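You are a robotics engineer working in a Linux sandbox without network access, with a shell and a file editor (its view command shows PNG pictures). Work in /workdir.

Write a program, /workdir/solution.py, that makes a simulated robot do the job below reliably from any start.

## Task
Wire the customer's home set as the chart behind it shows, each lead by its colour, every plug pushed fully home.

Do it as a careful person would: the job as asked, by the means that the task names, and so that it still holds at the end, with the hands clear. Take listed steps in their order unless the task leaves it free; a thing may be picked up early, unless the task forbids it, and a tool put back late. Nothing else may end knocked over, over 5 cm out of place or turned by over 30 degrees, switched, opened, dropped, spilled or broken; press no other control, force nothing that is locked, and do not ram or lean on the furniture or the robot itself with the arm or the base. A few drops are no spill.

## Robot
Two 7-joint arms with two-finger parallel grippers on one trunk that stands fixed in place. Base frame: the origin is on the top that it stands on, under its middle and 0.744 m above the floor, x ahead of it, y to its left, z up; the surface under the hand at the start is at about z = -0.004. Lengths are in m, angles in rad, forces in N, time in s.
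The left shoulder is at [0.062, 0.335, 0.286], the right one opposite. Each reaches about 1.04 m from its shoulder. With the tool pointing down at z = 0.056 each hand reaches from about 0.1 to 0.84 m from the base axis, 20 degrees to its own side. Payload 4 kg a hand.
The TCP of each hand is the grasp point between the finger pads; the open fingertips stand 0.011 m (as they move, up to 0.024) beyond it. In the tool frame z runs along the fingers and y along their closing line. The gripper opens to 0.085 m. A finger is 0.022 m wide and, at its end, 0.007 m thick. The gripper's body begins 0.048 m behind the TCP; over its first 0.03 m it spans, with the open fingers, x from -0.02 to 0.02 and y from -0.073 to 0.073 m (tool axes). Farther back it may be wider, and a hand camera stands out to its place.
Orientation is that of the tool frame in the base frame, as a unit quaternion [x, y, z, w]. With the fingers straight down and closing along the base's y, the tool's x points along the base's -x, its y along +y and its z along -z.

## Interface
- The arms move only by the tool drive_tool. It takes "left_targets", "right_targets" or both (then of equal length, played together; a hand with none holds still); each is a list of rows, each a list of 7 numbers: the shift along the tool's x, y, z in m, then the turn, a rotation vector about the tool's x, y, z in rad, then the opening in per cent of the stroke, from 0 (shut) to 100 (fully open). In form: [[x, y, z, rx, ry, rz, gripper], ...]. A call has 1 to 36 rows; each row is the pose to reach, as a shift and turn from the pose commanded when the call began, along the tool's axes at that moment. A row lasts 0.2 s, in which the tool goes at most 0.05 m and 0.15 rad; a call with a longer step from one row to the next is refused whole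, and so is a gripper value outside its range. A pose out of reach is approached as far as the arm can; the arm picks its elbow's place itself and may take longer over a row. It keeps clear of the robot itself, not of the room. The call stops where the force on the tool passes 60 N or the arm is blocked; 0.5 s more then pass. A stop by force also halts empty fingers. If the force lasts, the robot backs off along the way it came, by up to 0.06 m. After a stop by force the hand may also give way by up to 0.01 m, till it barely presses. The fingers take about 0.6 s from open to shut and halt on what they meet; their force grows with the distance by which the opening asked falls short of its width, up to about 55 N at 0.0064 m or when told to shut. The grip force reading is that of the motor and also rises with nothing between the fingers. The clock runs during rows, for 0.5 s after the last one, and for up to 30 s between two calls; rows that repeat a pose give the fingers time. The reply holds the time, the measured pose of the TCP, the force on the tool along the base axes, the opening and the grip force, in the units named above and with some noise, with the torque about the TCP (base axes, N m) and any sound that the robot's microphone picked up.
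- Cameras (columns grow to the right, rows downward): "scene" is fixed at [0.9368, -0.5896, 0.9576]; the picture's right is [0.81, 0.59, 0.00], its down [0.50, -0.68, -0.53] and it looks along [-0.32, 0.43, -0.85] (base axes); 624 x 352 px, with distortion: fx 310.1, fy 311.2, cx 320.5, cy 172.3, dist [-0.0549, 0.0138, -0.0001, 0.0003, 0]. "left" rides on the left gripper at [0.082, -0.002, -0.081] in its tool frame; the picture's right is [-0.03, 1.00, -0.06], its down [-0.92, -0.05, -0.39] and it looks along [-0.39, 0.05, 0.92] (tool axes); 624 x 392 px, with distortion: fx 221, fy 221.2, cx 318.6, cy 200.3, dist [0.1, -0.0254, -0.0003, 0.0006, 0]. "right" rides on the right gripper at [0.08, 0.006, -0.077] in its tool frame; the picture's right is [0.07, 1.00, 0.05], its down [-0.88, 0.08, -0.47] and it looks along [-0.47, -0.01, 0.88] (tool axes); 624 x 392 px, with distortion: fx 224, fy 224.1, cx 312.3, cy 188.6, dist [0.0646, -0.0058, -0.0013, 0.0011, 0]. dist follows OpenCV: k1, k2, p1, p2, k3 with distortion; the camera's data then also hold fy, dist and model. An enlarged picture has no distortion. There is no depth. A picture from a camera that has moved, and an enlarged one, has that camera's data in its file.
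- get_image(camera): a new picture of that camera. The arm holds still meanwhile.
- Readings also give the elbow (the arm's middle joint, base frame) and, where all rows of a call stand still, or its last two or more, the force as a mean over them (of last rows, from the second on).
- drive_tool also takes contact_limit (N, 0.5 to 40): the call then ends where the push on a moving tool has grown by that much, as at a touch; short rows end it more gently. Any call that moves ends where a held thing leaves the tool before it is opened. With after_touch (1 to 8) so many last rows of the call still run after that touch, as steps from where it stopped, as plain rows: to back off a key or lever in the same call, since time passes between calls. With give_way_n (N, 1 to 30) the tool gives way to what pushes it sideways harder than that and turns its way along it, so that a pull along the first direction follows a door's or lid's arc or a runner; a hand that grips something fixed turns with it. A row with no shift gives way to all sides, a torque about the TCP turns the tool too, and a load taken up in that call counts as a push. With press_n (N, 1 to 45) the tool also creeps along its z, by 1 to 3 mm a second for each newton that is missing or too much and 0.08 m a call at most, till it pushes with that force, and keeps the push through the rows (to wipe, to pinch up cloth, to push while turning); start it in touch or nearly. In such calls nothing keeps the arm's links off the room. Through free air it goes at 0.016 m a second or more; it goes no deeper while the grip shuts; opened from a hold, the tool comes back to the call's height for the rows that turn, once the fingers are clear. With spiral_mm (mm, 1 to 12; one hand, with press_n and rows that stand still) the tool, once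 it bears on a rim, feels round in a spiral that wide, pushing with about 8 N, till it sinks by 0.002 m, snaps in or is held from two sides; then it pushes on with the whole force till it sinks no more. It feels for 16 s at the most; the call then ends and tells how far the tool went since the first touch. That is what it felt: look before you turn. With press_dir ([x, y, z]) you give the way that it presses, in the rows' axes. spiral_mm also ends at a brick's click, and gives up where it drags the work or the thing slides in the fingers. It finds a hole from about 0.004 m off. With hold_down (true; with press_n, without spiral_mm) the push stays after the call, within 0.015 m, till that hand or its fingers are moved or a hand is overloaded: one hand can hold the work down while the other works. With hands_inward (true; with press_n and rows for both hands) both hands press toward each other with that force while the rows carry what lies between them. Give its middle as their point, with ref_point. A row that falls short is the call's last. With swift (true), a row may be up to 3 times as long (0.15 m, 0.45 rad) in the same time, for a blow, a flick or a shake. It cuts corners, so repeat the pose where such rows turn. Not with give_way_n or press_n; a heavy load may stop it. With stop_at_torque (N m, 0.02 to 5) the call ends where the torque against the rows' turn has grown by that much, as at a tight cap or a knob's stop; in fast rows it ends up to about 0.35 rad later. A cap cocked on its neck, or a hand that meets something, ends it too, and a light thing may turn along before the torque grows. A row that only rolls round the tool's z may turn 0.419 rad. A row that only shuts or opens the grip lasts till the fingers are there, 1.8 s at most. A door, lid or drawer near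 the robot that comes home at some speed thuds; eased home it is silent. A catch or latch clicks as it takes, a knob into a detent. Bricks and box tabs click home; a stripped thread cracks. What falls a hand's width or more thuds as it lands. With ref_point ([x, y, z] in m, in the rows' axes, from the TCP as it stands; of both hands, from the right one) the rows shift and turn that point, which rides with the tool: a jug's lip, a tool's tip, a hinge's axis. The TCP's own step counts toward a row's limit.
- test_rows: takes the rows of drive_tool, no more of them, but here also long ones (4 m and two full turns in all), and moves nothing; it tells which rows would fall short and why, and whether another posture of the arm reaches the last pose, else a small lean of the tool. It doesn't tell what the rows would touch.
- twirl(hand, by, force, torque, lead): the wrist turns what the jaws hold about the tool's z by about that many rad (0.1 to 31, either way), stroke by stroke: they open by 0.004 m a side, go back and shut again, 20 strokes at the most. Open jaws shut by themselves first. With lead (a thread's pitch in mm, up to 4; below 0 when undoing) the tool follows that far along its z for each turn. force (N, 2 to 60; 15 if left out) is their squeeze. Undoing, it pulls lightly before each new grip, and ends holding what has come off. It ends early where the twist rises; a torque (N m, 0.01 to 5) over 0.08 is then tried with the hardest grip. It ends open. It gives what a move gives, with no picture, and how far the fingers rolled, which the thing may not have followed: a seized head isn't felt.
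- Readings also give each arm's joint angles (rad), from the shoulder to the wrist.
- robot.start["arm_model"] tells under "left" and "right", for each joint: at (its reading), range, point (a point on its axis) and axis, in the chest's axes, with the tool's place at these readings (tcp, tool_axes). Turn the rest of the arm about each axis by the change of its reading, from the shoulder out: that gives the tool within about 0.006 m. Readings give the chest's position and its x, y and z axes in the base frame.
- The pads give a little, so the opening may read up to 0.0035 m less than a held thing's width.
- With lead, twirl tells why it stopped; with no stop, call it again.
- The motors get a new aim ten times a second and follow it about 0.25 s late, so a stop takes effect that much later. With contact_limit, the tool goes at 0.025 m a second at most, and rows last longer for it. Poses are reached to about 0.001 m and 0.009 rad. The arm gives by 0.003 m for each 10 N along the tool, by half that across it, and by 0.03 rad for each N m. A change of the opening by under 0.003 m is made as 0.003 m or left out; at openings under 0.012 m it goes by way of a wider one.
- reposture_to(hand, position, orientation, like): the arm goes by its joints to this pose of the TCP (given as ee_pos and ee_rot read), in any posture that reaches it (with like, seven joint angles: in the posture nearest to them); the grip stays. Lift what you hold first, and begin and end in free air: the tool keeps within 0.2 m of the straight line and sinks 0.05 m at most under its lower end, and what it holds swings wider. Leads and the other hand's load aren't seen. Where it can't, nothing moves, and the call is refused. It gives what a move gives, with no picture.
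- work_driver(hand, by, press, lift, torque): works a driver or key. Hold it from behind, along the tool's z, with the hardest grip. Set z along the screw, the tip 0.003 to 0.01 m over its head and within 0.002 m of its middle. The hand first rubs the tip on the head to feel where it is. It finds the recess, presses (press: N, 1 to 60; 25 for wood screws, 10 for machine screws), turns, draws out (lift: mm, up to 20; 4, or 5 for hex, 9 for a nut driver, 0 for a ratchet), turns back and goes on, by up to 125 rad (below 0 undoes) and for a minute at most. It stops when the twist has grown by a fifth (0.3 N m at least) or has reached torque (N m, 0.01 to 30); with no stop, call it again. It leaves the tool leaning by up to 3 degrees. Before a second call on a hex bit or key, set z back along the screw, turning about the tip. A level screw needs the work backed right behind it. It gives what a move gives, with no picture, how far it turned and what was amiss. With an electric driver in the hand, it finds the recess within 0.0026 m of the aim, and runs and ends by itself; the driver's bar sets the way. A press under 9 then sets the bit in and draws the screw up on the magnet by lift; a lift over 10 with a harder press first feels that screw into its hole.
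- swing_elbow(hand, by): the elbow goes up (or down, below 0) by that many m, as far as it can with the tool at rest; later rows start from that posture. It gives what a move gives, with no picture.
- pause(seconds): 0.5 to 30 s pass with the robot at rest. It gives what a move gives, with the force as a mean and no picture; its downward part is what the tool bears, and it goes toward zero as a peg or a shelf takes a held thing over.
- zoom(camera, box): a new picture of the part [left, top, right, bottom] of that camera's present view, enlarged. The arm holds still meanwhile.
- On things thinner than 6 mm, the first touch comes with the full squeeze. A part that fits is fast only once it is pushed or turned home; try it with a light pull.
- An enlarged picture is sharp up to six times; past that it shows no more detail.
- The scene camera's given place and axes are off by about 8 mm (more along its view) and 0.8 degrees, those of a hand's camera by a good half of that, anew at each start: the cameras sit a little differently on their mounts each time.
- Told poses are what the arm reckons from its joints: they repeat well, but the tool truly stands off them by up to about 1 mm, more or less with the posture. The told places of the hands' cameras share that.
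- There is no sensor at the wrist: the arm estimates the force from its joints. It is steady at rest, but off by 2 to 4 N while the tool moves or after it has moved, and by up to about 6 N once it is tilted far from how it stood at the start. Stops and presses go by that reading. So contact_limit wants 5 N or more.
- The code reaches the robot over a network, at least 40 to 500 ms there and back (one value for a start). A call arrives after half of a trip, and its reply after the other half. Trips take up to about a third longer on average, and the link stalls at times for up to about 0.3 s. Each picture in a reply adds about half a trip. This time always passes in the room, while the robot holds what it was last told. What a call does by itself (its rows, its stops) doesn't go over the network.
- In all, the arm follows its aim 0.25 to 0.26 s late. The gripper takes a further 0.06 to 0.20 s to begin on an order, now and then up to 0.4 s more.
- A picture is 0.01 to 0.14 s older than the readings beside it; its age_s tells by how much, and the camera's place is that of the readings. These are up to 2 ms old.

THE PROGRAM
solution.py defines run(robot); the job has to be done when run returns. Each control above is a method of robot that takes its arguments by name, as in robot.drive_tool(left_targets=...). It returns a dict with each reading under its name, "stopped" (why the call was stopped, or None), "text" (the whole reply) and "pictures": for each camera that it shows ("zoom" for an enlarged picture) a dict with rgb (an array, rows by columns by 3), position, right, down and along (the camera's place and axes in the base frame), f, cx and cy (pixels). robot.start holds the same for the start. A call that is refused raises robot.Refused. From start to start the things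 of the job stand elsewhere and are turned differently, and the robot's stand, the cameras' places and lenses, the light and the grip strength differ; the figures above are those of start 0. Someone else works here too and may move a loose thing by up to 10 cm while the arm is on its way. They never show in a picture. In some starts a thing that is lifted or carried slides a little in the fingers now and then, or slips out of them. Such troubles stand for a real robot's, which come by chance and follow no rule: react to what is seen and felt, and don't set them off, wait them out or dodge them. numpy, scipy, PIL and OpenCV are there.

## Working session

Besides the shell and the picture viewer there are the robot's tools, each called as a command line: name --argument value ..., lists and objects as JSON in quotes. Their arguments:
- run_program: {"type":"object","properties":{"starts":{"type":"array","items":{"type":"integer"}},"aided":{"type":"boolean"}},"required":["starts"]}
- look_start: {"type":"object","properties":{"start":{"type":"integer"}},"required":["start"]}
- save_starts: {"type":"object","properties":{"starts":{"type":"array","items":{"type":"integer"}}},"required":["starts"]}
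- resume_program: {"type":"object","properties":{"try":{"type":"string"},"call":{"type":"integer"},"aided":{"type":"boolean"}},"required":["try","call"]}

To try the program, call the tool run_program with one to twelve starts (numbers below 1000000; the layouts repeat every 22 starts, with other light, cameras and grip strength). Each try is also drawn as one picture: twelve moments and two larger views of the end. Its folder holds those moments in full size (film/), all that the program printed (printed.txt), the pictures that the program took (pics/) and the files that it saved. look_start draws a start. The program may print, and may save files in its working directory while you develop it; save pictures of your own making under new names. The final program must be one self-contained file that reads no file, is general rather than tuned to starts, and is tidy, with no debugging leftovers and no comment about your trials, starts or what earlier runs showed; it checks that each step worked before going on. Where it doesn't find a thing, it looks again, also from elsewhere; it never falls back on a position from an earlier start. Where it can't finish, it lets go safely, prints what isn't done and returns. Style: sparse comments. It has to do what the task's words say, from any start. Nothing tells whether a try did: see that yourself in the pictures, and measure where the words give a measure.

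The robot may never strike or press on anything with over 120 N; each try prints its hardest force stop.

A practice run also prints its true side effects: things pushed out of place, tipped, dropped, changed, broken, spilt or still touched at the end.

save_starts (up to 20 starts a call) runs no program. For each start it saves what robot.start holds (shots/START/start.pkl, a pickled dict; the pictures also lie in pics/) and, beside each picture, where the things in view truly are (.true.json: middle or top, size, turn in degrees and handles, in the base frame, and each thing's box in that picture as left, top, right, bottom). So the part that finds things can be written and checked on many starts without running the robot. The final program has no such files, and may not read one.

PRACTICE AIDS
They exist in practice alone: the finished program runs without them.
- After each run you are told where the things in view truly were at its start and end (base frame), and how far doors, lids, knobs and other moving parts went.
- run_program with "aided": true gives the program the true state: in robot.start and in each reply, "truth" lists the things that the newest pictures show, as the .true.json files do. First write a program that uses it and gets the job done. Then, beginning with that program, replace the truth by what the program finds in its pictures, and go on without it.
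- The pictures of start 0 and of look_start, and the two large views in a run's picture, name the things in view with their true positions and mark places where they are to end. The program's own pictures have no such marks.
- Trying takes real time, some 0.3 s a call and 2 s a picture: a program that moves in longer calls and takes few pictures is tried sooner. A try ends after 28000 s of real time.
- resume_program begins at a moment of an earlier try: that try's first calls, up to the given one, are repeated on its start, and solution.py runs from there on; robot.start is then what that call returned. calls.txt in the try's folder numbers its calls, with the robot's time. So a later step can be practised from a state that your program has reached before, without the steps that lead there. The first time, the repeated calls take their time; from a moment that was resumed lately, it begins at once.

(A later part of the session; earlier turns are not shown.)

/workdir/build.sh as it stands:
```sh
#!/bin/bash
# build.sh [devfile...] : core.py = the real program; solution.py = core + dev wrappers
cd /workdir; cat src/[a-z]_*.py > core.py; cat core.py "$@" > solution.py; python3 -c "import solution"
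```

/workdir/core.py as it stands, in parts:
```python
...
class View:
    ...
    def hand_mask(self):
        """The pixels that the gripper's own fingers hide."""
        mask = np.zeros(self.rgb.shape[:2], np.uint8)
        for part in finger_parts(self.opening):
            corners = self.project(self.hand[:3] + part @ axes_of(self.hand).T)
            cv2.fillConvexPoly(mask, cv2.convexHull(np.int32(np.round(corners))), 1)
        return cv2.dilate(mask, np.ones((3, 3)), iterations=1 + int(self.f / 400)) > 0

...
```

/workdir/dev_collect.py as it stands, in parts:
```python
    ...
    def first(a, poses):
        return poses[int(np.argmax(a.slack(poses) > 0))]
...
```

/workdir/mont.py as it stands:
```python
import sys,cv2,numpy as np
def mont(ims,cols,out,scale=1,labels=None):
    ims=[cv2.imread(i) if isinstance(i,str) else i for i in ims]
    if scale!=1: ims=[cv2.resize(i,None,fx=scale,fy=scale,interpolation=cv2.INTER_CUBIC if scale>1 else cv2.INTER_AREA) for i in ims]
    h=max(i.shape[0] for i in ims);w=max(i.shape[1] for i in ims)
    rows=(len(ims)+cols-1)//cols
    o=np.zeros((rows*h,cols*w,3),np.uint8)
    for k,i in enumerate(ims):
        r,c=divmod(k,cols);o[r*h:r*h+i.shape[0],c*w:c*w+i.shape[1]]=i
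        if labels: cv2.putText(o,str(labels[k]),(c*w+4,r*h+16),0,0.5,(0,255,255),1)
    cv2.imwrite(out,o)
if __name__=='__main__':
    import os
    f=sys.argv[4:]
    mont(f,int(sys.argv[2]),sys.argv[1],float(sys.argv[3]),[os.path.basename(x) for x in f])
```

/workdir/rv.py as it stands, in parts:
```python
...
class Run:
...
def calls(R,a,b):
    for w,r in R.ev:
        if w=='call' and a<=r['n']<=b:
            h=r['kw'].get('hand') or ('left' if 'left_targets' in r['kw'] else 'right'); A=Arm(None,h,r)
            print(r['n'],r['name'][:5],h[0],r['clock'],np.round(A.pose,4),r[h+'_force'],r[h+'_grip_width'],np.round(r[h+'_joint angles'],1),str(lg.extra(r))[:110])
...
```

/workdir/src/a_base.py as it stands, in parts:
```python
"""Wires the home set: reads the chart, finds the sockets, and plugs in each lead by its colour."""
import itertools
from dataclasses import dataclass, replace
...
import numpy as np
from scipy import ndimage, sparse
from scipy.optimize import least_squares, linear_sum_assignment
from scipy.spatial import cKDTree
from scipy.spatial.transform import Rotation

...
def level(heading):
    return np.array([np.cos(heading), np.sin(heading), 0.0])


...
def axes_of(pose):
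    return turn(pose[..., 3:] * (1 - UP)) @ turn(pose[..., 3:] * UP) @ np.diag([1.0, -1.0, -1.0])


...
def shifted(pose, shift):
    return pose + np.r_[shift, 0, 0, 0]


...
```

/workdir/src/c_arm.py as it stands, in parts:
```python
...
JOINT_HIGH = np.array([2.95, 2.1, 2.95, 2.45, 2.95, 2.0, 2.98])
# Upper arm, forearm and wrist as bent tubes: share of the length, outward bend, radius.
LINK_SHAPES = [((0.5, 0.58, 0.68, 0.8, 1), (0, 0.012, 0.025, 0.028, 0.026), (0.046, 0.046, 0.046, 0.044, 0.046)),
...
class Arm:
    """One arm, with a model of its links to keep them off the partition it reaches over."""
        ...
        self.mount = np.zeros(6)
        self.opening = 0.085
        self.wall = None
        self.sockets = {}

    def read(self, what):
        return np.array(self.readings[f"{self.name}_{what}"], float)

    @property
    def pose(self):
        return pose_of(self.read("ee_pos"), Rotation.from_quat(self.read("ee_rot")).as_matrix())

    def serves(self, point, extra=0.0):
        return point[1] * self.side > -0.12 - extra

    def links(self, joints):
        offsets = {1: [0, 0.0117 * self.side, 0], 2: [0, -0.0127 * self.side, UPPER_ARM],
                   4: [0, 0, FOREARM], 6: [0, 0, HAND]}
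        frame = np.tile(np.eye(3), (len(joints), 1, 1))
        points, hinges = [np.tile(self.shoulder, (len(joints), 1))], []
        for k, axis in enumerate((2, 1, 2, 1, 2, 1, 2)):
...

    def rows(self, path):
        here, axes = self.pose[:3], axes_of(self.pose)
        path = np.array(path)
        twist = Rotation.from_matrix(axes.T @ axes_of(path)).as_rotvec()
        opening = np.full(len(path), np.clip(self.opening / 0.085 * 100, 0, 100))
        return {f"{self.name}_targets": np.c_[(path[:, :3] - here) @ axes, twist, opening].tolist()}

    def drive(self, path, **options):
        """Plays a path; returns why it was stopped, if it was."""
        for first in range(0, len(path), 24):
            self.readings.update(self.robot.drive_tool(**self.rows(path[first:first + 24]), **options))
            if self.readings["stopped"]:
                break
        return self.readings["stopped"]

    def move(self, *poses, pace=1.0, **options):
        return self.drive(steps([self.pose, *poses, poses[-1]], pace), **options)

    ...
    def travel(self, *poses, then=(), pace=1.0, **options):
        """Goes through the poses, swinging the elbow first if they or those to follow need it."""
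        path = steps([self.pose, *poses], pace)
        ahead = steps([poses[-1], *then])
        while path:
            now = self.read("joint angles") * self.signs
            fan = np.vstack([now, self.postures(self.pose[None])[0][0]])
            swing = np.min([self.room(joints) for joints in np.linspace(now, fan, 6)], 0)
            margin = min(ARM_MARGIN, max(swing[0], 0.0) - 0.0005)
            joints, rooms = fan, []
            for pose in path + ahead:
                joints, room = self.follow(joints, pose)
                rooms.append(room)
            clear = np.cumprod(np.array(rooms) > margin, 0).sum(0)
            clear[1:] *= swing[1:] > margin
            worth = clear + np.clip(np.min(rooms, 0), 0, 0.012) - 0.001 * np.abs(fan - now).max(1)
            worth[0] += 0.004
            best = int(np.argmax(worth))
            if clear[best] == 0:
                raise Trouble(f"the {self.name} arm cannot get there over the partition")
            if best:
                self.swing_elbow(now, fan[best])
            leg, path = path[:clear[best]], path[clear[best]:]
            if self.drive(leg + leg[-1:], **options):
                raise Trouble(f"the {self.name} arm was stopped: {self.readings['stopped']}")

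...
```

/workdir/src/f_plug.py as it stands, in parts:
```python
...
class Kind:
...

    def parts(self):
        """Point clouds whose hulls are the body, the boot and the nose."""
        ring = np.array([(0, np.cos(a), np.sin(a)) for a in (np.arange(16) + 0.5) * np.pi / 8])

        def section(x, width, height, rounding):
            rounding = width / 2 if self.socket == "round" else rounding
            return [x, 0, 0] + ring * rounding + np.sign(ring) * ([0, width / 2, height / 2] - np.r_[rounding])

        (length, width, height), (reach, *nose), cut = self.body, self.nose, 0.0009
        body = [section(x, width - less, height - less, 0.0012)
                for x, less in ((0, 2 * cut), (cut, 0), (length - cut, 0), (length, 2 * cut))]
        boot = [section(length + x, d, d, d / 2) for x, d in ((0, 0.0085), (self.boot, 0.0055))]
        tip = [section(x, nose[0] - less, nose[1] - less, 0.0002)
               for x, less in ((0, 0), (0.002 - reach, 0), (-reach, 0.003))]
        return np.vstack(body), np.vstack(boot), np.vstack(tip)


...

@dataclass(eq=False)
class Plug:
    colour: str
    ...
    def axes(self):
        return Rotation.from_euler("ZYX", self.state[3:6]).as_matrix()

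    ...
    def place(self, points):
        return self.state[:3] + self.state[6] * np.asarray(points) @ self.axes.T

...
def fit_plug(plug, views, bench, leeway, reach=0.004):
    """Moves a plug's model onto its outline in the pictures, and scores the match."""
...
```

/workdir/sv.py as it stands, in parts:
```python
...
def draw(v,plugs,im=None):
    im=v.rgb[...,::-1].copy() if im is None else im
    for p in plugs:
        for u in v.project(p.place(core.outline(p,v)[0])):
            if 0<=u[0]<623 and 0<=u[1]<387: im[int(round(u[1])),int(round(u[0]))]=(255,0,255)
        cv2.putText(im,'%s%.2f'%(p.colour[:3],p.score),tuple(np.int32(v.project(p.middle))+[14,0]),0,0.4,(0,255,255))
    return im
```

```bash
cd /workdir && cat > t19.py <<'E'
from rv import *
A=[];B=[];M=[]
for n in sys.argv[1:]:
    R=Run(n)
    for at in R.att:
        if not at['push']: continue
        h=at['attempt']['arm']; C=[c for c in at['calls'] if at['push'][0]['n']<=c['n']<=at['push'][-1]['n']]; cmd=np.zeros(6); first=Arm(None,h,C[0]); last=None
        for c0,c1 in zip(C,C[1:]):
            a0,a1=Arm(None,h,c0),Arm(None,h,c1); row=np.array(c1['kw'][h+'_targets'][-1]); T=axes_of(a0.pose)
            if a1.read('force')[0]>25 or np.linalg.norm(cmd[:3])>0.016: break
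            cmd+=np.r_[T@row[:3],T@row[3:6]]; last=a1
        if last is None: continue
        dF=last.read('force')-first.read('force'); dM=last.read('ft_torque')-first.read('ft_torque')
        fk=lambda a:a.links((a.read('joint angles')*a.signs)[None])
        P,H,F0=fk(first); P1,_,F1=fk(last); J=np.c_[np.cross(H[0],P[0,7]-P[0,:7]),H[0]]; tau=J@np.r_[dF,dM]; z=T[:,2]
        moved=np.r_[last.pose[:3]-first.pose[:3],Rotation.from_matrix(axes_of(last.pose)@axes_of(first.pose).T).as_rotvec()]; d=moved-cmd
        M.append(np.r_[dF,1000*(moved-np.r_[P1[0,7]-P[0,7],Rotation.from_matrix(F1[0]@F0[0].T).as_rotvec()]),1000*d])
        A.append(np.c_[tau[:4]@J[:4],tau[4:]@J[4:],np.r_[dF-z*(z@dF),0,0,0],np.r_[z*(z@dF),0,0,0]]); B.append(d)
print(np.round(M[::4],1))
A=np.array(A);B=np.array(B);W=np.array([1,1,1,.2,.2,.2])
for cols in([0,1,2,3],[0,1]):
    x=np.linalg.lstsq((A[...,cols]*W[:,None]).reshape(-1,len(cols)),(B*W).ravel())[0]; print(len(A),1/x[:2],1000*x[2:],1000*np.sqrt(((A[...,cols]@x-B)**2).mean(0)))
E
python3 t19.py 016_start14 016_start16 016_start17
```

```text
[[ 19.1  -0.5  -8.3   0.1  -0.2   0.1  -0.6  -0.   -0.4  11.1   0.9  -0.6   1.4 -38.    1.9]
 [ 21.6  -1.7  -9.6  -0.1   1.5  -0.5   0.2   2.6   1.   10.8   0.4  -0.3   0.9 -28.2  -0.2]
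 [ 22.9  -3.6  -8.   -0.2   0.7  -0.8   0.8   1.8   1.2  12.    1.4   0.5  -5.4 -32.6   5.3]
 [ 20.4  -0.8  -8.2   0.1  -0.3  -0.1   0.5  -0.3  -1.7  12.2   0.7   0.1   3.5 -44.4   2.1]
 [ 14.2   1.6  -4.8   0.    0.1  -0.3   0.2  -2.    0.4   7.1   1.    0.4   1.7 -21.2  -2. ]
 [ 17.7  -1.4  -6.6   0.9   0.8   0.4   0.6  -3.1   0.1   9.3   0.8  -0.2   0.9 -26.8   5.9]
 [ 11.   -0.5  -5.1  -0.2   0.5  -0.2   1.    1.6  -0.8   4.2   0.4  -0.5   1.8  -8.6   1.9]]
25 [1089.9    248.876] [-0.071  0.268] [0.597 0.822 0.841 2.454 4.652 3.779]
25 [2574.519  216.832] [] [0.775 1.259 1.536 2.52  4.587 4.815]
```

```bash
cd /workdir && python3 -c "
from rv import *
R=Run('016_start16'); calls(R,410,416);print(); calls(R,541,547);print(); calls(R,201,207); calls(R,214,219)" | sed 's/\[.hardest.*//; s/\[.stops.*//' | cut -c1-120
```

```text
410 drive l 652.6 [ 0.635  0.269  0.05   0.002 -0.008  0.088] [27.8, -1.0, -10.9] 0.0206 [ 0.4  0.9  0.6  1.4 -0.5  1.  
411 drive l 654.0 [ 0.635  0.269  0.05   0.002 -0.006  0.088] [28.0, -0.2, -11.0] 0.0206 [ 0.4  0.9  0.6  1.4 -0.5  1.  
412 drive l 656.8 [ 0.635  0.269  0.05   0.004 -0.004  0.086] [1.4, 1.6, 2.0] 0.0206 [ 0.4  0.9  0.5  1.3 -0.5  1.   0.2
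413 drive l 658.1 [0.636 0.269 0.049 0.006 0.01  0.074] [-1.3, 0.0, 0.8] 0.0206 [ 0.4  0.9  0.5  1.3 -0.5  1.   0.2] 
414 drive l 659.2 [0.636 0.269 0.049 0.004 0.01  0.074] [0.1, -0.3, -0.3] 0.0206 [ 0.4  0.9  0.5  1.3 -0.5  1.   0.2] 
415 drive l 660.6 [ 0.636  0.269  0.049 -0.002  0.004  0.076] [-0.4, 0.2, -0.2] 0.0276 [ 0.4  0.9  0.5  1.3 -0.5  1.   0
416 drive l 662.4 [ 0.636  0.269  0.109 -0.002  0.002  0.076] [-0.6, -1.3, 1.0] 0.0273 [ 0.4  0.9  0.6  1.3 -0.5  1.1  0

541 drive r 878.2 [ 0.689 -0.369  0.054 -0.006 -0.094  0.09 ] [30.9, -0.3, -14.6] 0.0115 [ 0.   0.9  0.1  1.2 -0.2  0.9 
542 drive r 879.6 [ 0.688 -0.369  0.054 -0.005 -0.098  0.092] [31.1, 0.6, -15.3] 0.0115 [ 0.   0.9  0.1  1.2 -0.2  0.9  
543 drive r 882.6 [ 0.688 -0.369  0.054 -0.002 -0.094  0.088] [10.4, -3.2, -3.3] 0.0115 [ 0.   0.9  0.1  1.2 -0.2  0.9  
544 drive r 884.0 [ 0.689 -0.369  0.054  0.002 -0.092  0.088] [-0.7, -2.2, 2.1] 0.0115 [-0.   0.9  0.1  1.2 -0.2  0.9  0
545 drive r 885.0 [ 0.689 -0.369  0.051  0.002 -0.096  0.088] [4.2, -1.0, -4.7] 0.0115 [-0.   0.9  0.1  1.2 -0.2  0.9  0
546 drive r 886.6 [ 0.689 -0.369  0.053 -0.003 -0.104  0.088] [0.8, -0.9, -0.3] 0.0178 [ 0.   0.9  0.1  1.2 -0.2  0.9  0
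547 drive r 888.4 [ 0.69  -0.369  0.11  -0.004 -0.104  0.086] [1.8, -1.7, -0.9] 0.0178 [ 0.   0.9  0.1  1.2 -0.1  1.   0

201 drive r 319.2 [ 0.693 -0.463  0.052  0.011 -0.174  0.074] [-0.3, 0.6, 1.1] 0.0147 [-0.   1.   0.5  1.3 -0.6  0.9  0.
202 drive r 320.6 [ 0.693 -0.463  0.052  0.01  -0.166  0.076] [8.0, -1.1, -0.7] 0.0147 [-0.   1.   0.5  1.3 -0.6  0.9  0
203 drive r 322.0 [ 0.692 -0.463  0.051  0.013 -0.164  0.082] [13.4, -0.7, -4.4] 0.0147 [-0.   1.   0.5  1.3 -0.6  0.9  
204 drive r 323.4 [ 0.691 -0.463  0.051  0.009 -0.158  0.082] [16.7, -0.2, -6.0] 0.0147 [-0.   1.   0.5  1.3 -0.6  0.9  
205 drive r 324.8 [ 0.691 -0.463  0.052  0.002 -0.16   0.08 ] [22.6, -3.0, -6.9] 0.0147 [ 0.   1.   0.5  1.3 -0.6  0.9  
206 drive r 326.2 [ 0.69  -0.463  0.053  0.005 -0.156  0.084] [30.0, -3.7, -9.6] 0.0147 [-0.   1.   0.5  1.3 -0.6  0.9  
207 drive r 327.6 [ 0.69  -0.463  0.053  0.003 -0.152  0.086] [34.7, -4.1, -9.9] 0.0147 [ 0.   1.   0.5  1.2 -0.5  0.9  
214 drive r 337.3 [ 0.678 -0.457  0.058 -0.01  -0.089  0.092] [42.8, 7.5, -7.7] 0.0 [ 0.   1.   0.5  1.2 -0.5  1.   0.6]
215 drive r 338.7 [ 0.678 -0.457  0.058 -0.008 -0.085  0.09 ] [45.2, 10.0, -7.7] 0.0 [ 0.   1.   0.5  1.2 -0.5  1.   0.6
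216 drive r 340.1 [ 0.678 -0.457  0.058 -0.014 -0.085  0.098] [45.1, 12.2, -9.4] 0.0 [ 0.   1.   0.5  1.2 -0.5  1.   0.6
217 drive r 342.0 [ 0.678 -0.457  0.058 -0.014 -0.087  0.098] [3.4, -2.6, -2.1] 0.0 [ 0.   1.   0.5  1.2 -0.5  1.   0.6]
218 drive r 342.6 [ 0.681 -0.458  0.058 -0.01  -0.091  0.096] [1.6, -1.1, -0.8] 0.0 [ 0.   1.   0.5  1.2 -0.5  1.   0.6]
219 drive r 344.1 [ 0.68  -0.458  0.058 -0.01  -0.091  0.098] [2.9, -1.3, -1.9] 0.022 [ 0.   1.   0.5  1.2 -0.5  1.   0.
```

```bash
cd /workdir && python3 -c "
from rv import *
R=Run('016_start16')
for w,r in R.ev:
    if w=='call' and r['n'] in(400,401,530,531,208,209,210,211,212,216): h='left' if 'left_targets' in r['kw'] else 'right'; print(r['n'],r[h+'_force'],r[h+'_ft_torque'],r[h+'_grip_width'],[x for x in r['text'].split('\n') if not x.startswith(('left_','right_','clock','chest','hardest','stops so'))])
import collections,re
C=collections.Counter(re.sub(r'[-\d.]+','#',x) for k in(14,16,17) for w,r in Run('016_start%d'%k).ev if w=='call' for x in r['text'].split('\n') if not x.startswith(('left_','right_','clock','chest')))
for k,v in C.items(): print(v,k[:260])"
```

```text
208 [39.2, -2.7, -10.9] [0.36, -0.23, 0.02] 0.0147 ["right joints allow a turn about the tool's z of: [4.014, -3.316]"]
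209 [39.3, -1.0, -10.5] [0.3, -0.33, 0.09] 0.0147 ["right joints allow a turn about the tool's z of: [4.014, -3.316]"]
210 [40.1, -0.2, -12.1] [0.3, -0.28, 0.09] 0.0147 ["right joints allow a turn about the tool's z of: [4.014, -3.316]"]
211 [40.8, 2.4, -11.2] [0.18, -0.29, 0.06] 0.0147 ["right joints allow a turn about the tool's z of: [4.014, -3.316]"]
212 [40.8, 2.9, -12.3] [0.33, -0.45, 0.17] 0.0147 ["right joints allow a turn about the tool's z of: [4.014, -3.316]"]
216 [45.1, 12.2, -9.4] [0.52, 0.09, -0.03] 0.0 ["right joints allow a turn about the tool's z of: [4.014, -3.316]"]
400 [27.0, 0.8, -10.2] [0.1, -1.06, 0.09] 0.0206 ["left joints allow a turn about the tool's z of: [3.84, -3.491]"]
401 [26.3, 0.4, -11.1] [0.05, -1.24, 0.15] 0.0206 ["left joints allow a turn about the tool's z of: [3.84, -3.491]"]
530 [33.0, -1.1, -10.1] [0.31, -0.39, 0.21] 0.0115 ["right joints allow a turn about the tool's z of: [3.84, -3.491]"]
531 [33.0, -0.6, -10.5] [0.22, -0.48, 0.23] 0.0115 ["right joints allow a turn about the tool's z of: [3.84, -3.491]"]
598 left joints allow a turn about the tool's z of: [#, #]
583 right joints allow a turn about the tool's z of: [#, #]
14 stopped in row # (left hand): the force on the tool changed by as much as was asked; the commanded pose now lies on the row's line, as far along as the tool got
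15 heard: snap
850 stops so far: #
1 stopped in row # (left hand): the arm was blocked (hand on something outside); the commanded pose is now the measured one
1 stopped in row # (left hand): the held thing left the tool; the commanded pose is now the measured one
11 stopped in row # (right hand): the force on the tool changed by as much as was asked; the commanded pose now lies on the row's line, as far along as the tool got
1 stopped in row # (right hand): the arm was blocked (hand on something outside); the commanded pose is now the measured one
1 stopped in row # (right hand): the held thing left the tool; the commanded pose is now the measured one
5 the left upper arm leant on something, up to # N
347 hardest press of base, trunk or arm so far: # N
1 stopped in row # (left hand): the arm was blocked (upper arm on something outside); the commanded pose is now the measured one
1 stopped in row # (left hand): the arm was blocked; the commanded pose is now the measured one
4 stopped in row # (right hand): the arm was blocked; the commanded pose is now the measured one
```

```bash
cd /workdir && python3 - <<'E'
def sub(f,a,b):
    s=open(f).read(); assert a in s,(f,a); open(f,'w').write(s.replace(a,b))
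sub('src/c_arm.py','''    def rows(self, path):''','''    def give(self, force):
        """How far the hand yields to a force on it."""
        points, hinges, frame = (v[0] for v in self.links(self.joints[None]))
        motion = np.c_[np.cross(hinges, points[7] - points[:7]), hinges]
        bend = (motion[:, :3] @ force / JOINT_STIFFNESS) @ motion
        return shifted(bend, 0.0003 * frame[:, 2] * (frame[:, 2] @ force))

    def rows(self, path):''')
sub('src/c_arm.py','''    def serves(self''','''    @property
    def joints(self):
        return self.read("joint angles") * self.signs

    def serves(self''')
sub('src/c_arm.py','now = self.read("joint angles") * self.signs','now = self.joints')
sub('src/c_arm.py','# Upper arm, forearm','JOINT_STIFFNESS = np.array([1200] * 4 + [280] * 3)\n# Upper arm, forearm')
E
cat > dev_push.py <<'E'
def run(robot):
    r=dict(robot.start); a=Arm(robot,'left',r); a.opening=0; n=level(0.0773)
    def show(t): print(t,a.pose,r['left_force'],r['left_grip_width'],'snap' in r['text'],r['stopped'])
    for F in (10,10,10,10,10,10):
        a.move(a.pose-a.give(F*n),pace=0.05); show('step')
    for _ in range(2): a.move(a.pose+a.give(a.read('force')),pace=0.1); show('unload')
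    a.move(a.pose-a.give(50*n),pace=0.05); show('long')
    for _ in range(2): a.move(a.pose+a.give(a.read('force')),pace=0.1); show('unload')
    a.drive([a.pose]*15,press_n=45,press_dir=(-n@axes_of(a.pose)).tolist()); show('press')
    for _ in range(2): a.move(a.pose+a.give(a.read('force')),pace=0.1); show('unload')
E
./build.sh dev_push.py devlog.py
```

```text
(no output)
```

resume_program --try "016_start16" --call 395

```text
start 16: the program ran to its end; ended at 658 s after 14 calls; force stops 0; side effects: home white lead b is still touched; picture: runs/017_start16/film.png
truly, at the start (base frame, m): green lead middle [0.855, -0.338, -0.004]; green plug middle [0.726, -0.284, 0.0], turned 81.0 degrees; green plug middle [0.805, -0.287, 0.0], turned 62.0 degrees; black lead middle [0.796, -0.426, -0.004]; black plug middle [0.698, -0.501, 0.0], turned 117.0 degrees; black plug middle [0.683, -0.412, 0.0], turned 107.0 degrees; red lead middle [0.815, -0.019, -0.004]; red plug middle [0.685, -0.092, 0.0], turned 89.0 degrees; red plug middle [0.741, 0.014, 0.0], turned 97.0 degrees; yellow lead middle [0.864, 0.162, -0.004]; yellow plug middle [0.796, 0.101, 0.0], turned 101.0 degrees; yellow plug middle [0.726, 0.173, 0.0], turned 86.0 degrees; blue lead middle [0.814, -0.087, -0.002]; blue plug middle [0.78, -0.151, 0.0], turned 107.0 degrees; blue plug middle [0.709, -0.174, 0.0], turned 139.0 degrees; white lead middle [0.764, 0.249, -0.004]
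truly, at the end (base frame, m): green lead middle [0.75, -0.382, 0.012]; green plug middle [0.667, -0.292, 0.027], turned 94.0 degrees; green plug middle [0.683, -0.464, 0.026], turned 96.0 degrees; black lead middle [0.796, -0.429, -0.004]; black plug middle [0.698, -0.501, 0.0], turned 117.0 degrees; black plug middle [0.682, -0.412, 0.0], turned 103.0 degrees; red lead middle [0.784, -0.11, 0.001]; red plug middle [0.66, -0.21, 0.027], turned 95.0 degrees; red plug middle [0.72, 0.013, 0.0], turned 45.0 degrees; yellow lead middle [0.768, 0.169, 0.006]; yellow plug middle [0.772, 0.067, 0.0], turned 153.0 degrees; yellow plug middle [0.634, 0.121, 0.027], turned 95.0 degrees; blue lead middle [0.792, -0.149, 0.003]; blue plug middle [0.717, -0.079, 0.001], turned 38.0 degrees; blue plug middle [0.718, -0.234, 0.001], turned 139.0 degrees; white lead middle [0.736, 0.231, 0.01]
step [ 0.6383  0.2692  0.0477 -0.0015 -0.0121  0.084 ] [8.2, -0.1, 0.8] 0.0206 False None
step [ 0.6365  0.2689  0.0475 -0.0017 -0.0061  0.084 ] [13.9, 1.6, -0.9] 0.0206 False None
step [ 0.6363  0.2689  0.0477 -0.0057 -0.0082  0.08  ] [25.6, 2.3, -3.2] 0.0206 False None
step [ 0.6363  0.2689  0.0476  0.0003 -0.008   0.086 ] [27.1, 2.0, -0.7] 0.0206 False None
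step [ 0.6363  0.2688  0.0474  0.0001 -0.002   0.08  ] [28.1, 3.1, 3.1] 0.0206 False None
step [ 0.6362  0.2686  0.0475  0.0002 -0.006   0.076 ] [27.7, 2.0, 4.5] 0.0206 False None
unload [ 0.6361  0.2688  0.0475 -0.0019 -0.0021  0.082 ] [23.5, 2.8, -2.5] 0.0206 False None
unload [ 0.6361  0.2689  0.0475 -0.0038 -0.0042  0.084 ] [0.2, 2.1, 1.4] 0.0206 False None
long [ 0.6326  0.2686  0.047  -0.0004  0.01    0.08  ] [26.6, 1.2, 4.7] 0.0206 True None
unload [ 0.6321  0.2685  0.0474 -0.0062  0.0058  0.08  ] [16.7, 1.1, -0.3] 0.0206 False None
unload [ 0.6322  0.2684  0.0473 -0.0023  0.0079  0.08  ] [1.4, 0.5, 2.5] 0.0206 False None
press [ 0.6284  0.2681  0.0496  0.0177 -0.1455  0.0782] [2.5, 0.2, 0.7] 0.0206 False stopped in row 15 (left hand): the arm was blocked; the commanded pose is now the measured one
unload [ 0.6284  0.2681  0.0496  0.0198 -0.1474  0.0782] [-2.5, -1.1, -1.0] 0.0206 False None
unload [ 0.6285  0.2681  0.0495  0.0177 -0.1455  0.0782] [-0.2, -0.8, -0.6] 0.0206 False None
```

```bash
cd /workdir
python3 - <<'E'
def sub(f,a,b):
    s=open(f).read(); assert a in s,(f,a); open(f,'w').write(s.replace(a,b))
f='src/f_plug.py'
s=open(f).read(); a=s.index('    def parts(self):'); b=s.index('@dataclass(eq=False)\nclass Plug')
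s=s[:a]+'''    @functools.cache
    def parts(self):
        """Point clouds whose hulls are the body, the boot and the nose."""
        ring = np.array([(0, np.cos(a), np.sin(a)) for a in (np.arange(16) + 0.5) * np.pi / 8])

        def section(x, width, height, rounding):
            if self.socket == "round":
                width, rounding = height, height / 2
            return [x, 0, 0] + ring * rounding + np.sign(ring) * ([0, width / 2, height / 2] - np.r_[rounding])

        (length, width, height), (reach, *nose) = self.body, self.nose
        cut = 0.0003 if self.socket == "round" else 0.0008
        body = [section(x, width - less, height - less, 0.0012)
                for x, less in ((0, 2 * cut), (cut, 0), (length - cut, 0), (length, 2 * cut))]
        boot = [section(length + x, d, d, d / 2) for x, d in ((0, 0.0088), (self.boot, 0.0057))]
        tip = [section(x, nose[0], nose[1] - less, 0.0002)
               for x, less in ((0, 0), (0.002 - reach, 0), (-reach, 0.003))]
        return np.vstack(body), np.vstack(boot), np.vstack(tip)


NETWORK = Kind("square", (0.027, 0.0146, 0.0128), (0.0115, 0.0115, 0.008))
KINDS = {"black": Kind("round", (0.027, 0.0115, 0.0115), (0.009, 0.005, 0.005)),
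         "white": Kind("flat", (0.027, 0.0202, 0.0116), (0.009, 0.0135, 0.005)),
         "green": NETWORK, "blue": NETWORK, "red": NETWORK, "yellow": NETWORK}


'''+s[b:]
open(f,'w').write(s)
sub('src/a_base.py','import itertools','import functools\nimport itertools')
sub('src/a_base.py','from scipy import ndimage, sparse','from scipy import ndimage')
sub('src/a_base.py','from scipy.spatial import cKDTree\n','')
E
./build.sh; cat > t22.py <<'E'
from rv import *
ims=[]
for n in sys.argv[1:]:
    R=Run(n)
    for i,a in enumerate(R.att):
        if 'before' not in a: continue
        v=a['before']['view']; p=a['before']['plug']; v.colours={p.colour:np.float32(np.where(v.hand_mask(),np.nan,1))}
        q=fit_plug(p,[v],None,(0.002,0.002,0.0005,0.02,0.02,0.02,0.002),0.002)
        bad=[fit_plug(Plug(p.colour,np.r_[p.place([d,0,0]),p.state[3:]]),[v],None,(0.002,0.002,0.0005,0.02,0.02,0.02,0.002),0.002) for d in(-0.005,-0.0025,0.0025,0.005)]
        P=a['push']; F=max([r['force'] for r in P if not r['snapped']],default=0)
        print(n[-2:],i,p.colour,'%.2f'%q.score,(1000*(q.state[:3]-p.state[:3])@p.axes).round(1),np.degrees(q.state[3:6]-p.state[3:6]).round(1),' '.join('%.2f/%.1f'%(b.score,1000*(b.state[:3]-p.state[:3])@p.axes[:,0]) for b in bad),'F%.0f'%F,P[-1]['snapped'])
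        if p.colour in('black','white'): ims.append(np.uint8(255*(draw(v,[q])[:,180:440]/255)**0.6))
mont(ims[:14],7,'v/a.png')
E
python3 t22.py 016_start14 016_start16 016_start17
```

```text
14 0 yellow 0.52 [ 0.6 -0.2 -0.1] [ 0.  -0.6 -0. ] 0.41/-8.7 0.51/0.3 0.53/0.9 0.49/1.4 F24 True
14 3 white 0.43 [-0.2  0.3 -0. ] [ 0.1 -0.3  0. ] 0.31/-6.0 0.43/-0.4 0.43/-0.1 0.24/5.6 F34 False
14 4 white 0.46 [-1.4 -0.1  0.1] [ 0.2  0.4 -0. ] 0.30/-4.5 0.47/-1.6 0.28/3.4 0.29/3.7 F19 False
14 5 white 0.50 [ 0.   0.4 -0. ] [ 0.  -0.2 -0. ] 0.35/-4.9 0.35/-4.7 0.50/0.2 0.26/5.2 F15 True
14 7 white 0.45 [ 0.1 -0.1 -0. ] [ 0.  -0.4  0. ] 0.32/-4.8 0.29/-4.4 0.46/0.2 0.29/5.5 F18 True
14 8 yellow 0.58 [ 1.2  0.2 -0.1] [ 0.2 -0.4 -0. ] 0.44/-8.4 0.58/1.0 0.58/1.4 0.58/1.6 F14 True
14 10 green 0.56 [ 1.2 -0.1 -0.1] [-0.1 -0.5  0. ] 0.38/-5.8 0.56/1.0 0.56/1.4 0.55/1.6 F10 True
16 2 green 0.49 [0.3 0.3 0. ] [ 0.1  0.8 -0. ] 0.39/-8.3 0.49/0.1 0.49/0.5 0.49/0.7 F17 True
16 3 green 0.56 [-0.2  0.3  0. ] [ 0.1  0.5 -0. ] 0.36/-7.8 0.55/-0.4 0.56/-0.1 0.45/1.7 F44 False
16 5 yellow 0.55 [ 0.3 -0.1  0. ] [ 0.1  0.6 -0. ] 0.44/-7.1 0.55/0.1 0.49/2.0 0.49/2.2 F8 True
16 6 red 0.50 [ 0.7  0.4 -0. ] [ 0.2  0.8 -0.1] 0.38/-6.9 0.50/0.5 0.51/0.9 0.51/1.1 F11 True
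16 8 white 0.50 [-0.8  0.3  0. ] [ 0.2  0.  -0. ] 0.34/-5.7 0.51/-1.0 0.27/4.5 0.27/4.8 F17 True
16 9 white 0.33 [-2.7  0.6  0.2] [ 0.   0.1 -0. ] 0.32/-3.3 0.33/-3.0 0.26/4.6 0.26/4.9 F28 False
16 10 blue 0.49 [ 0.8  1.  -0.1] [ 0.9 -0.8 -0. ] 0.41/-7.2 0.48/0.5 0.50/1.0 0.47/1.5 F10 True
16 13 black 0.48 [-0.2  0.2  0. ] [ 0.3  0.  -0. ] 0.29/-4.7 0.48/-0.4 0.47/0.0 0.30/4.4 F32 False
16 14 black 0.43 [ 0.7 -0.1 -0.1] [0.1 0.  0. ] 0.27/-4.7 0.28/-3.8 0.42/1.0 0.29/4.5 F29 False
16 17 black 0.38 [-0.9  0.2  0.1] [-0.1  0.  -0. ] 0.26/-5.0 0.38/-1.3 0.24/2.5 0.24/3.2 F27 False
16 18 black 0.43 [-0.4  0.4  0. ] [-0.  0. -0.] 0.27/-4.3 0.44/-0.7 0.42/-0.2 0.28/3.8 F16 True
17 0 black 0.46 [-0.1 -0.   0. ] [ 0.1  0.  -0. ] 0.26/-5.9 0.46/-0.2 0.46/0.0 0.28/5.6 F35 False
17 1 white 0.38 [-0.1  0.7 -0. ] [ 0.3 -0.2 -0. ] 0.27/-6.1 0.38/-0.3 0.38/0.0 0.23/6.2 F35 True
17 3 white 0.44 [-0.5  0.7  0. ] [ 0.2  0.  -0.1] 0.27/-4.6 0.27/-4.2 0.24/4.7 0.24/4.9 F18 False
17 6 white 0.41 [-0.7  0.7  0. ] [ 0.1 -0.3 -0. ] 0.27/-5.0 0.27/-4.6 0.25/4.8 0.24/5.0 F16 False
17 7 yellow 0.56 [ 0.5  0.2 -0. ] [ 0.1  0.3 -0. ] 0.42/-6.9 0.54/0.3 0.56/0.7 0.56/0.8 F13 True
17 8 green 0.53 [-0.1  0.2  0.1] [ 0.   0.5 -0. ] 0.35/-8.6 0.52/-0.2 0.52/0.1 0.44/1.7 F11 True
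17 9 green 0.49 [0.2 0.2 0. ] [ 0.1  0.5 -0.1] 0.32/-7.3 0.48/0.1 0.49/0.3 0.24/4.8 F13 True
```

View /workdir/v/a.png

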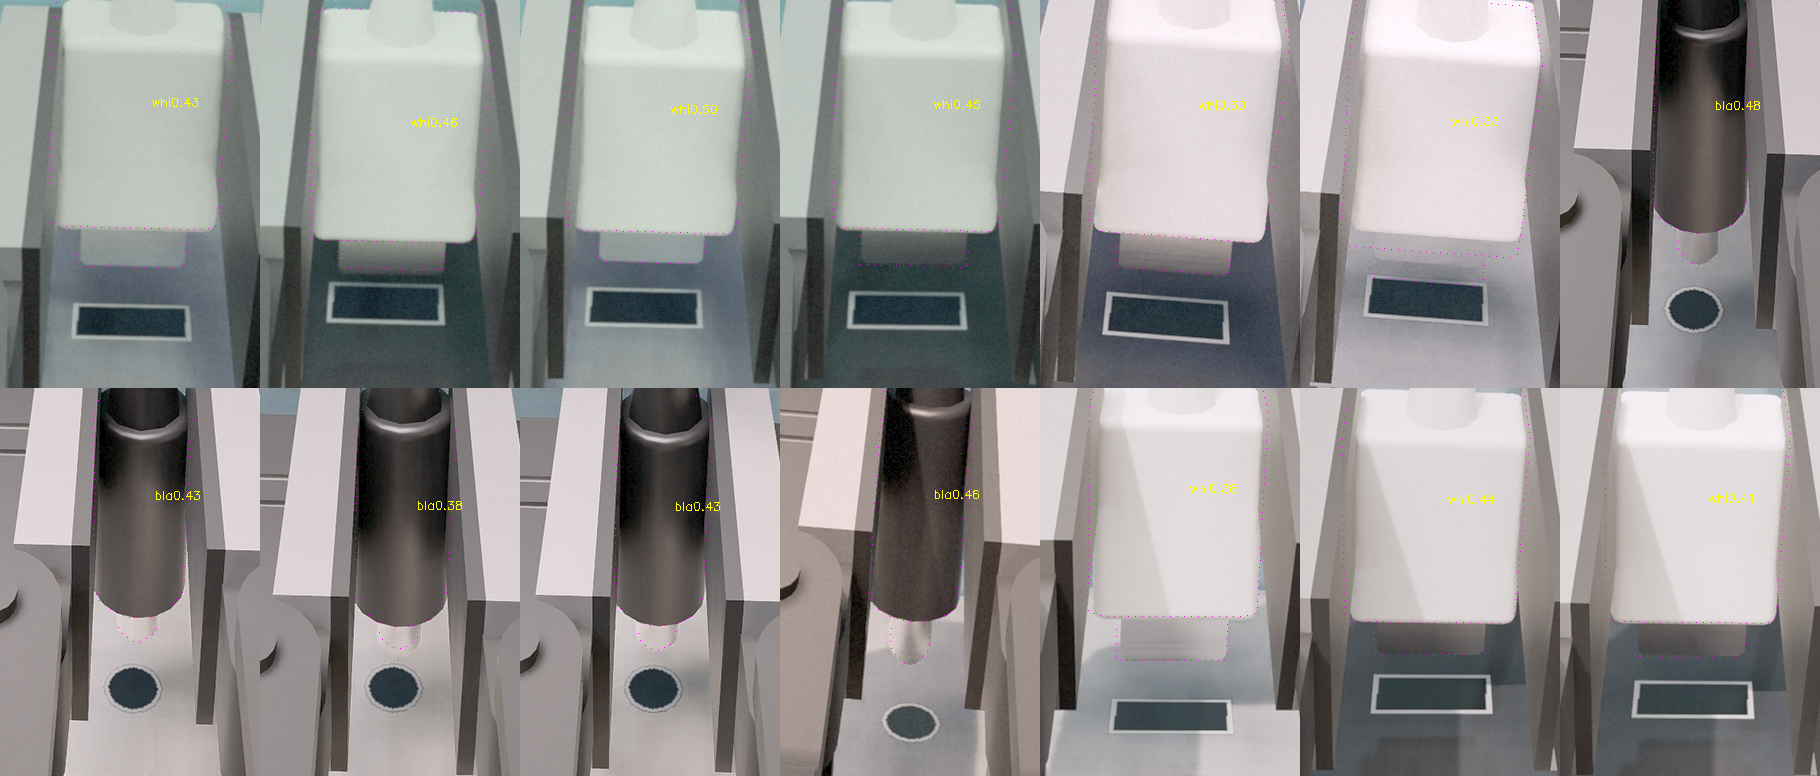

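```bash
cd /workdir && ls && wc -l src/* && cat build.sh devlog.py
```

```text
av.py
ba0.py
ba1.py
build.sh
cam.py
core.py
dev_collect.py
dev_push.py
dev_touch.py
devlog.py
fake.py
lg.py
lib0.py
log.pkl
mont.py
pics
reach.py
runs
rv.py
shots
solution.py
src
start0
survey0.py
sv.py
t1.py
t10.py
t11.py
t12.py
t13.py
t14.py
t15.py
t16.py
t17.py
t18.py
t19.py
t2.py
t20.py
t21.py
t22.py
t3.py
t4.py
t5.py
t6.py
t7.py
t8.py
t9.py
v
   98 src/a_base.py
  128 src/b_view.py
  200 src/c_arm.py
   87 src/d_wall.py
   94 src/e_socket.py
  239 src/f_plug.py
  122 src/g_grasp.py
  361 src/h_job.py
 1329 total
#!/bin/bash
# build.sh [devfile...] : core.py = the real program; solution.py = core + dev wrappers
cd /workdir; cat src/[a-z]_*.py > core.py; cat core.py "$@" > solution.py; python3 -c "import solution"


# ---- development wrapper
import pickle, traceback, time as _time
np.set_printoptions(precision=4, suppress=True, linewidth=200)
cv2.setNumThreads(1)
def _plain(v):
    if isinstance(v, (list, tuple)): return [_plain(x) for x in v]
    if isinstance(v, dict): return {k: _plain(x) for k, x in v.items()}
    if isinstance(v, (Plug, Grasp, Bench, Wall, Socket)): return {'__c': type(v).__name__, **_plain(vars(v))}
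    return v
def note(what, **kw):
    pickle.dump(('note', what, dict(_plain(kw), cpu=_time.process_time())), _Rec.f); _Rec.f.flush()
class _Rec:
    def __init__(s, r):
        s.r = r; s.start = r.start; s.Refused = r.Refused; _Rec.f = open('log.pkl', 'wb'); s.n = 0; s.truth = None
        s.save('start', {}, r.start)
    def save(s, name, kw, rep):
        rep = dict(rep, n=s.n); rep['pictures'] = {k: dict(p, rgb=cv2.imencode('.jpg', p['rgb'], [cv2.IMWRITE_JPEG_QUALITY, 95, cv2.IMWRITE_JPEG_SAMPLING_FACTOR, cv2.IMWRITE_JPEG_SAMPLING_FACTOR_444])[1].tobytes()) for k, p in rep.get('pictures', {}).items()}
        pickle.dump((name, kw, rep), s.f); s.f.flush(); s.truth = rep.get('truth')
    def __getattr__(s, name):
        def call(**kw):
            s.n += 1
            try: rep = getattr(s.r, name)(**kw)
            except s.Refused as e:
                s.save(name, kw, {'refused': str(e)}); raise
            s.save(name, kw, rep); return rep
        return call
_run = run
def run(robot):
    try: _run(_Rec(robot))
    except Exception as e: print('CRASH', repr(e), [(f.name, f.lineno) for f in traceback.extract_tb(e.__traceback__)[1:]])
```

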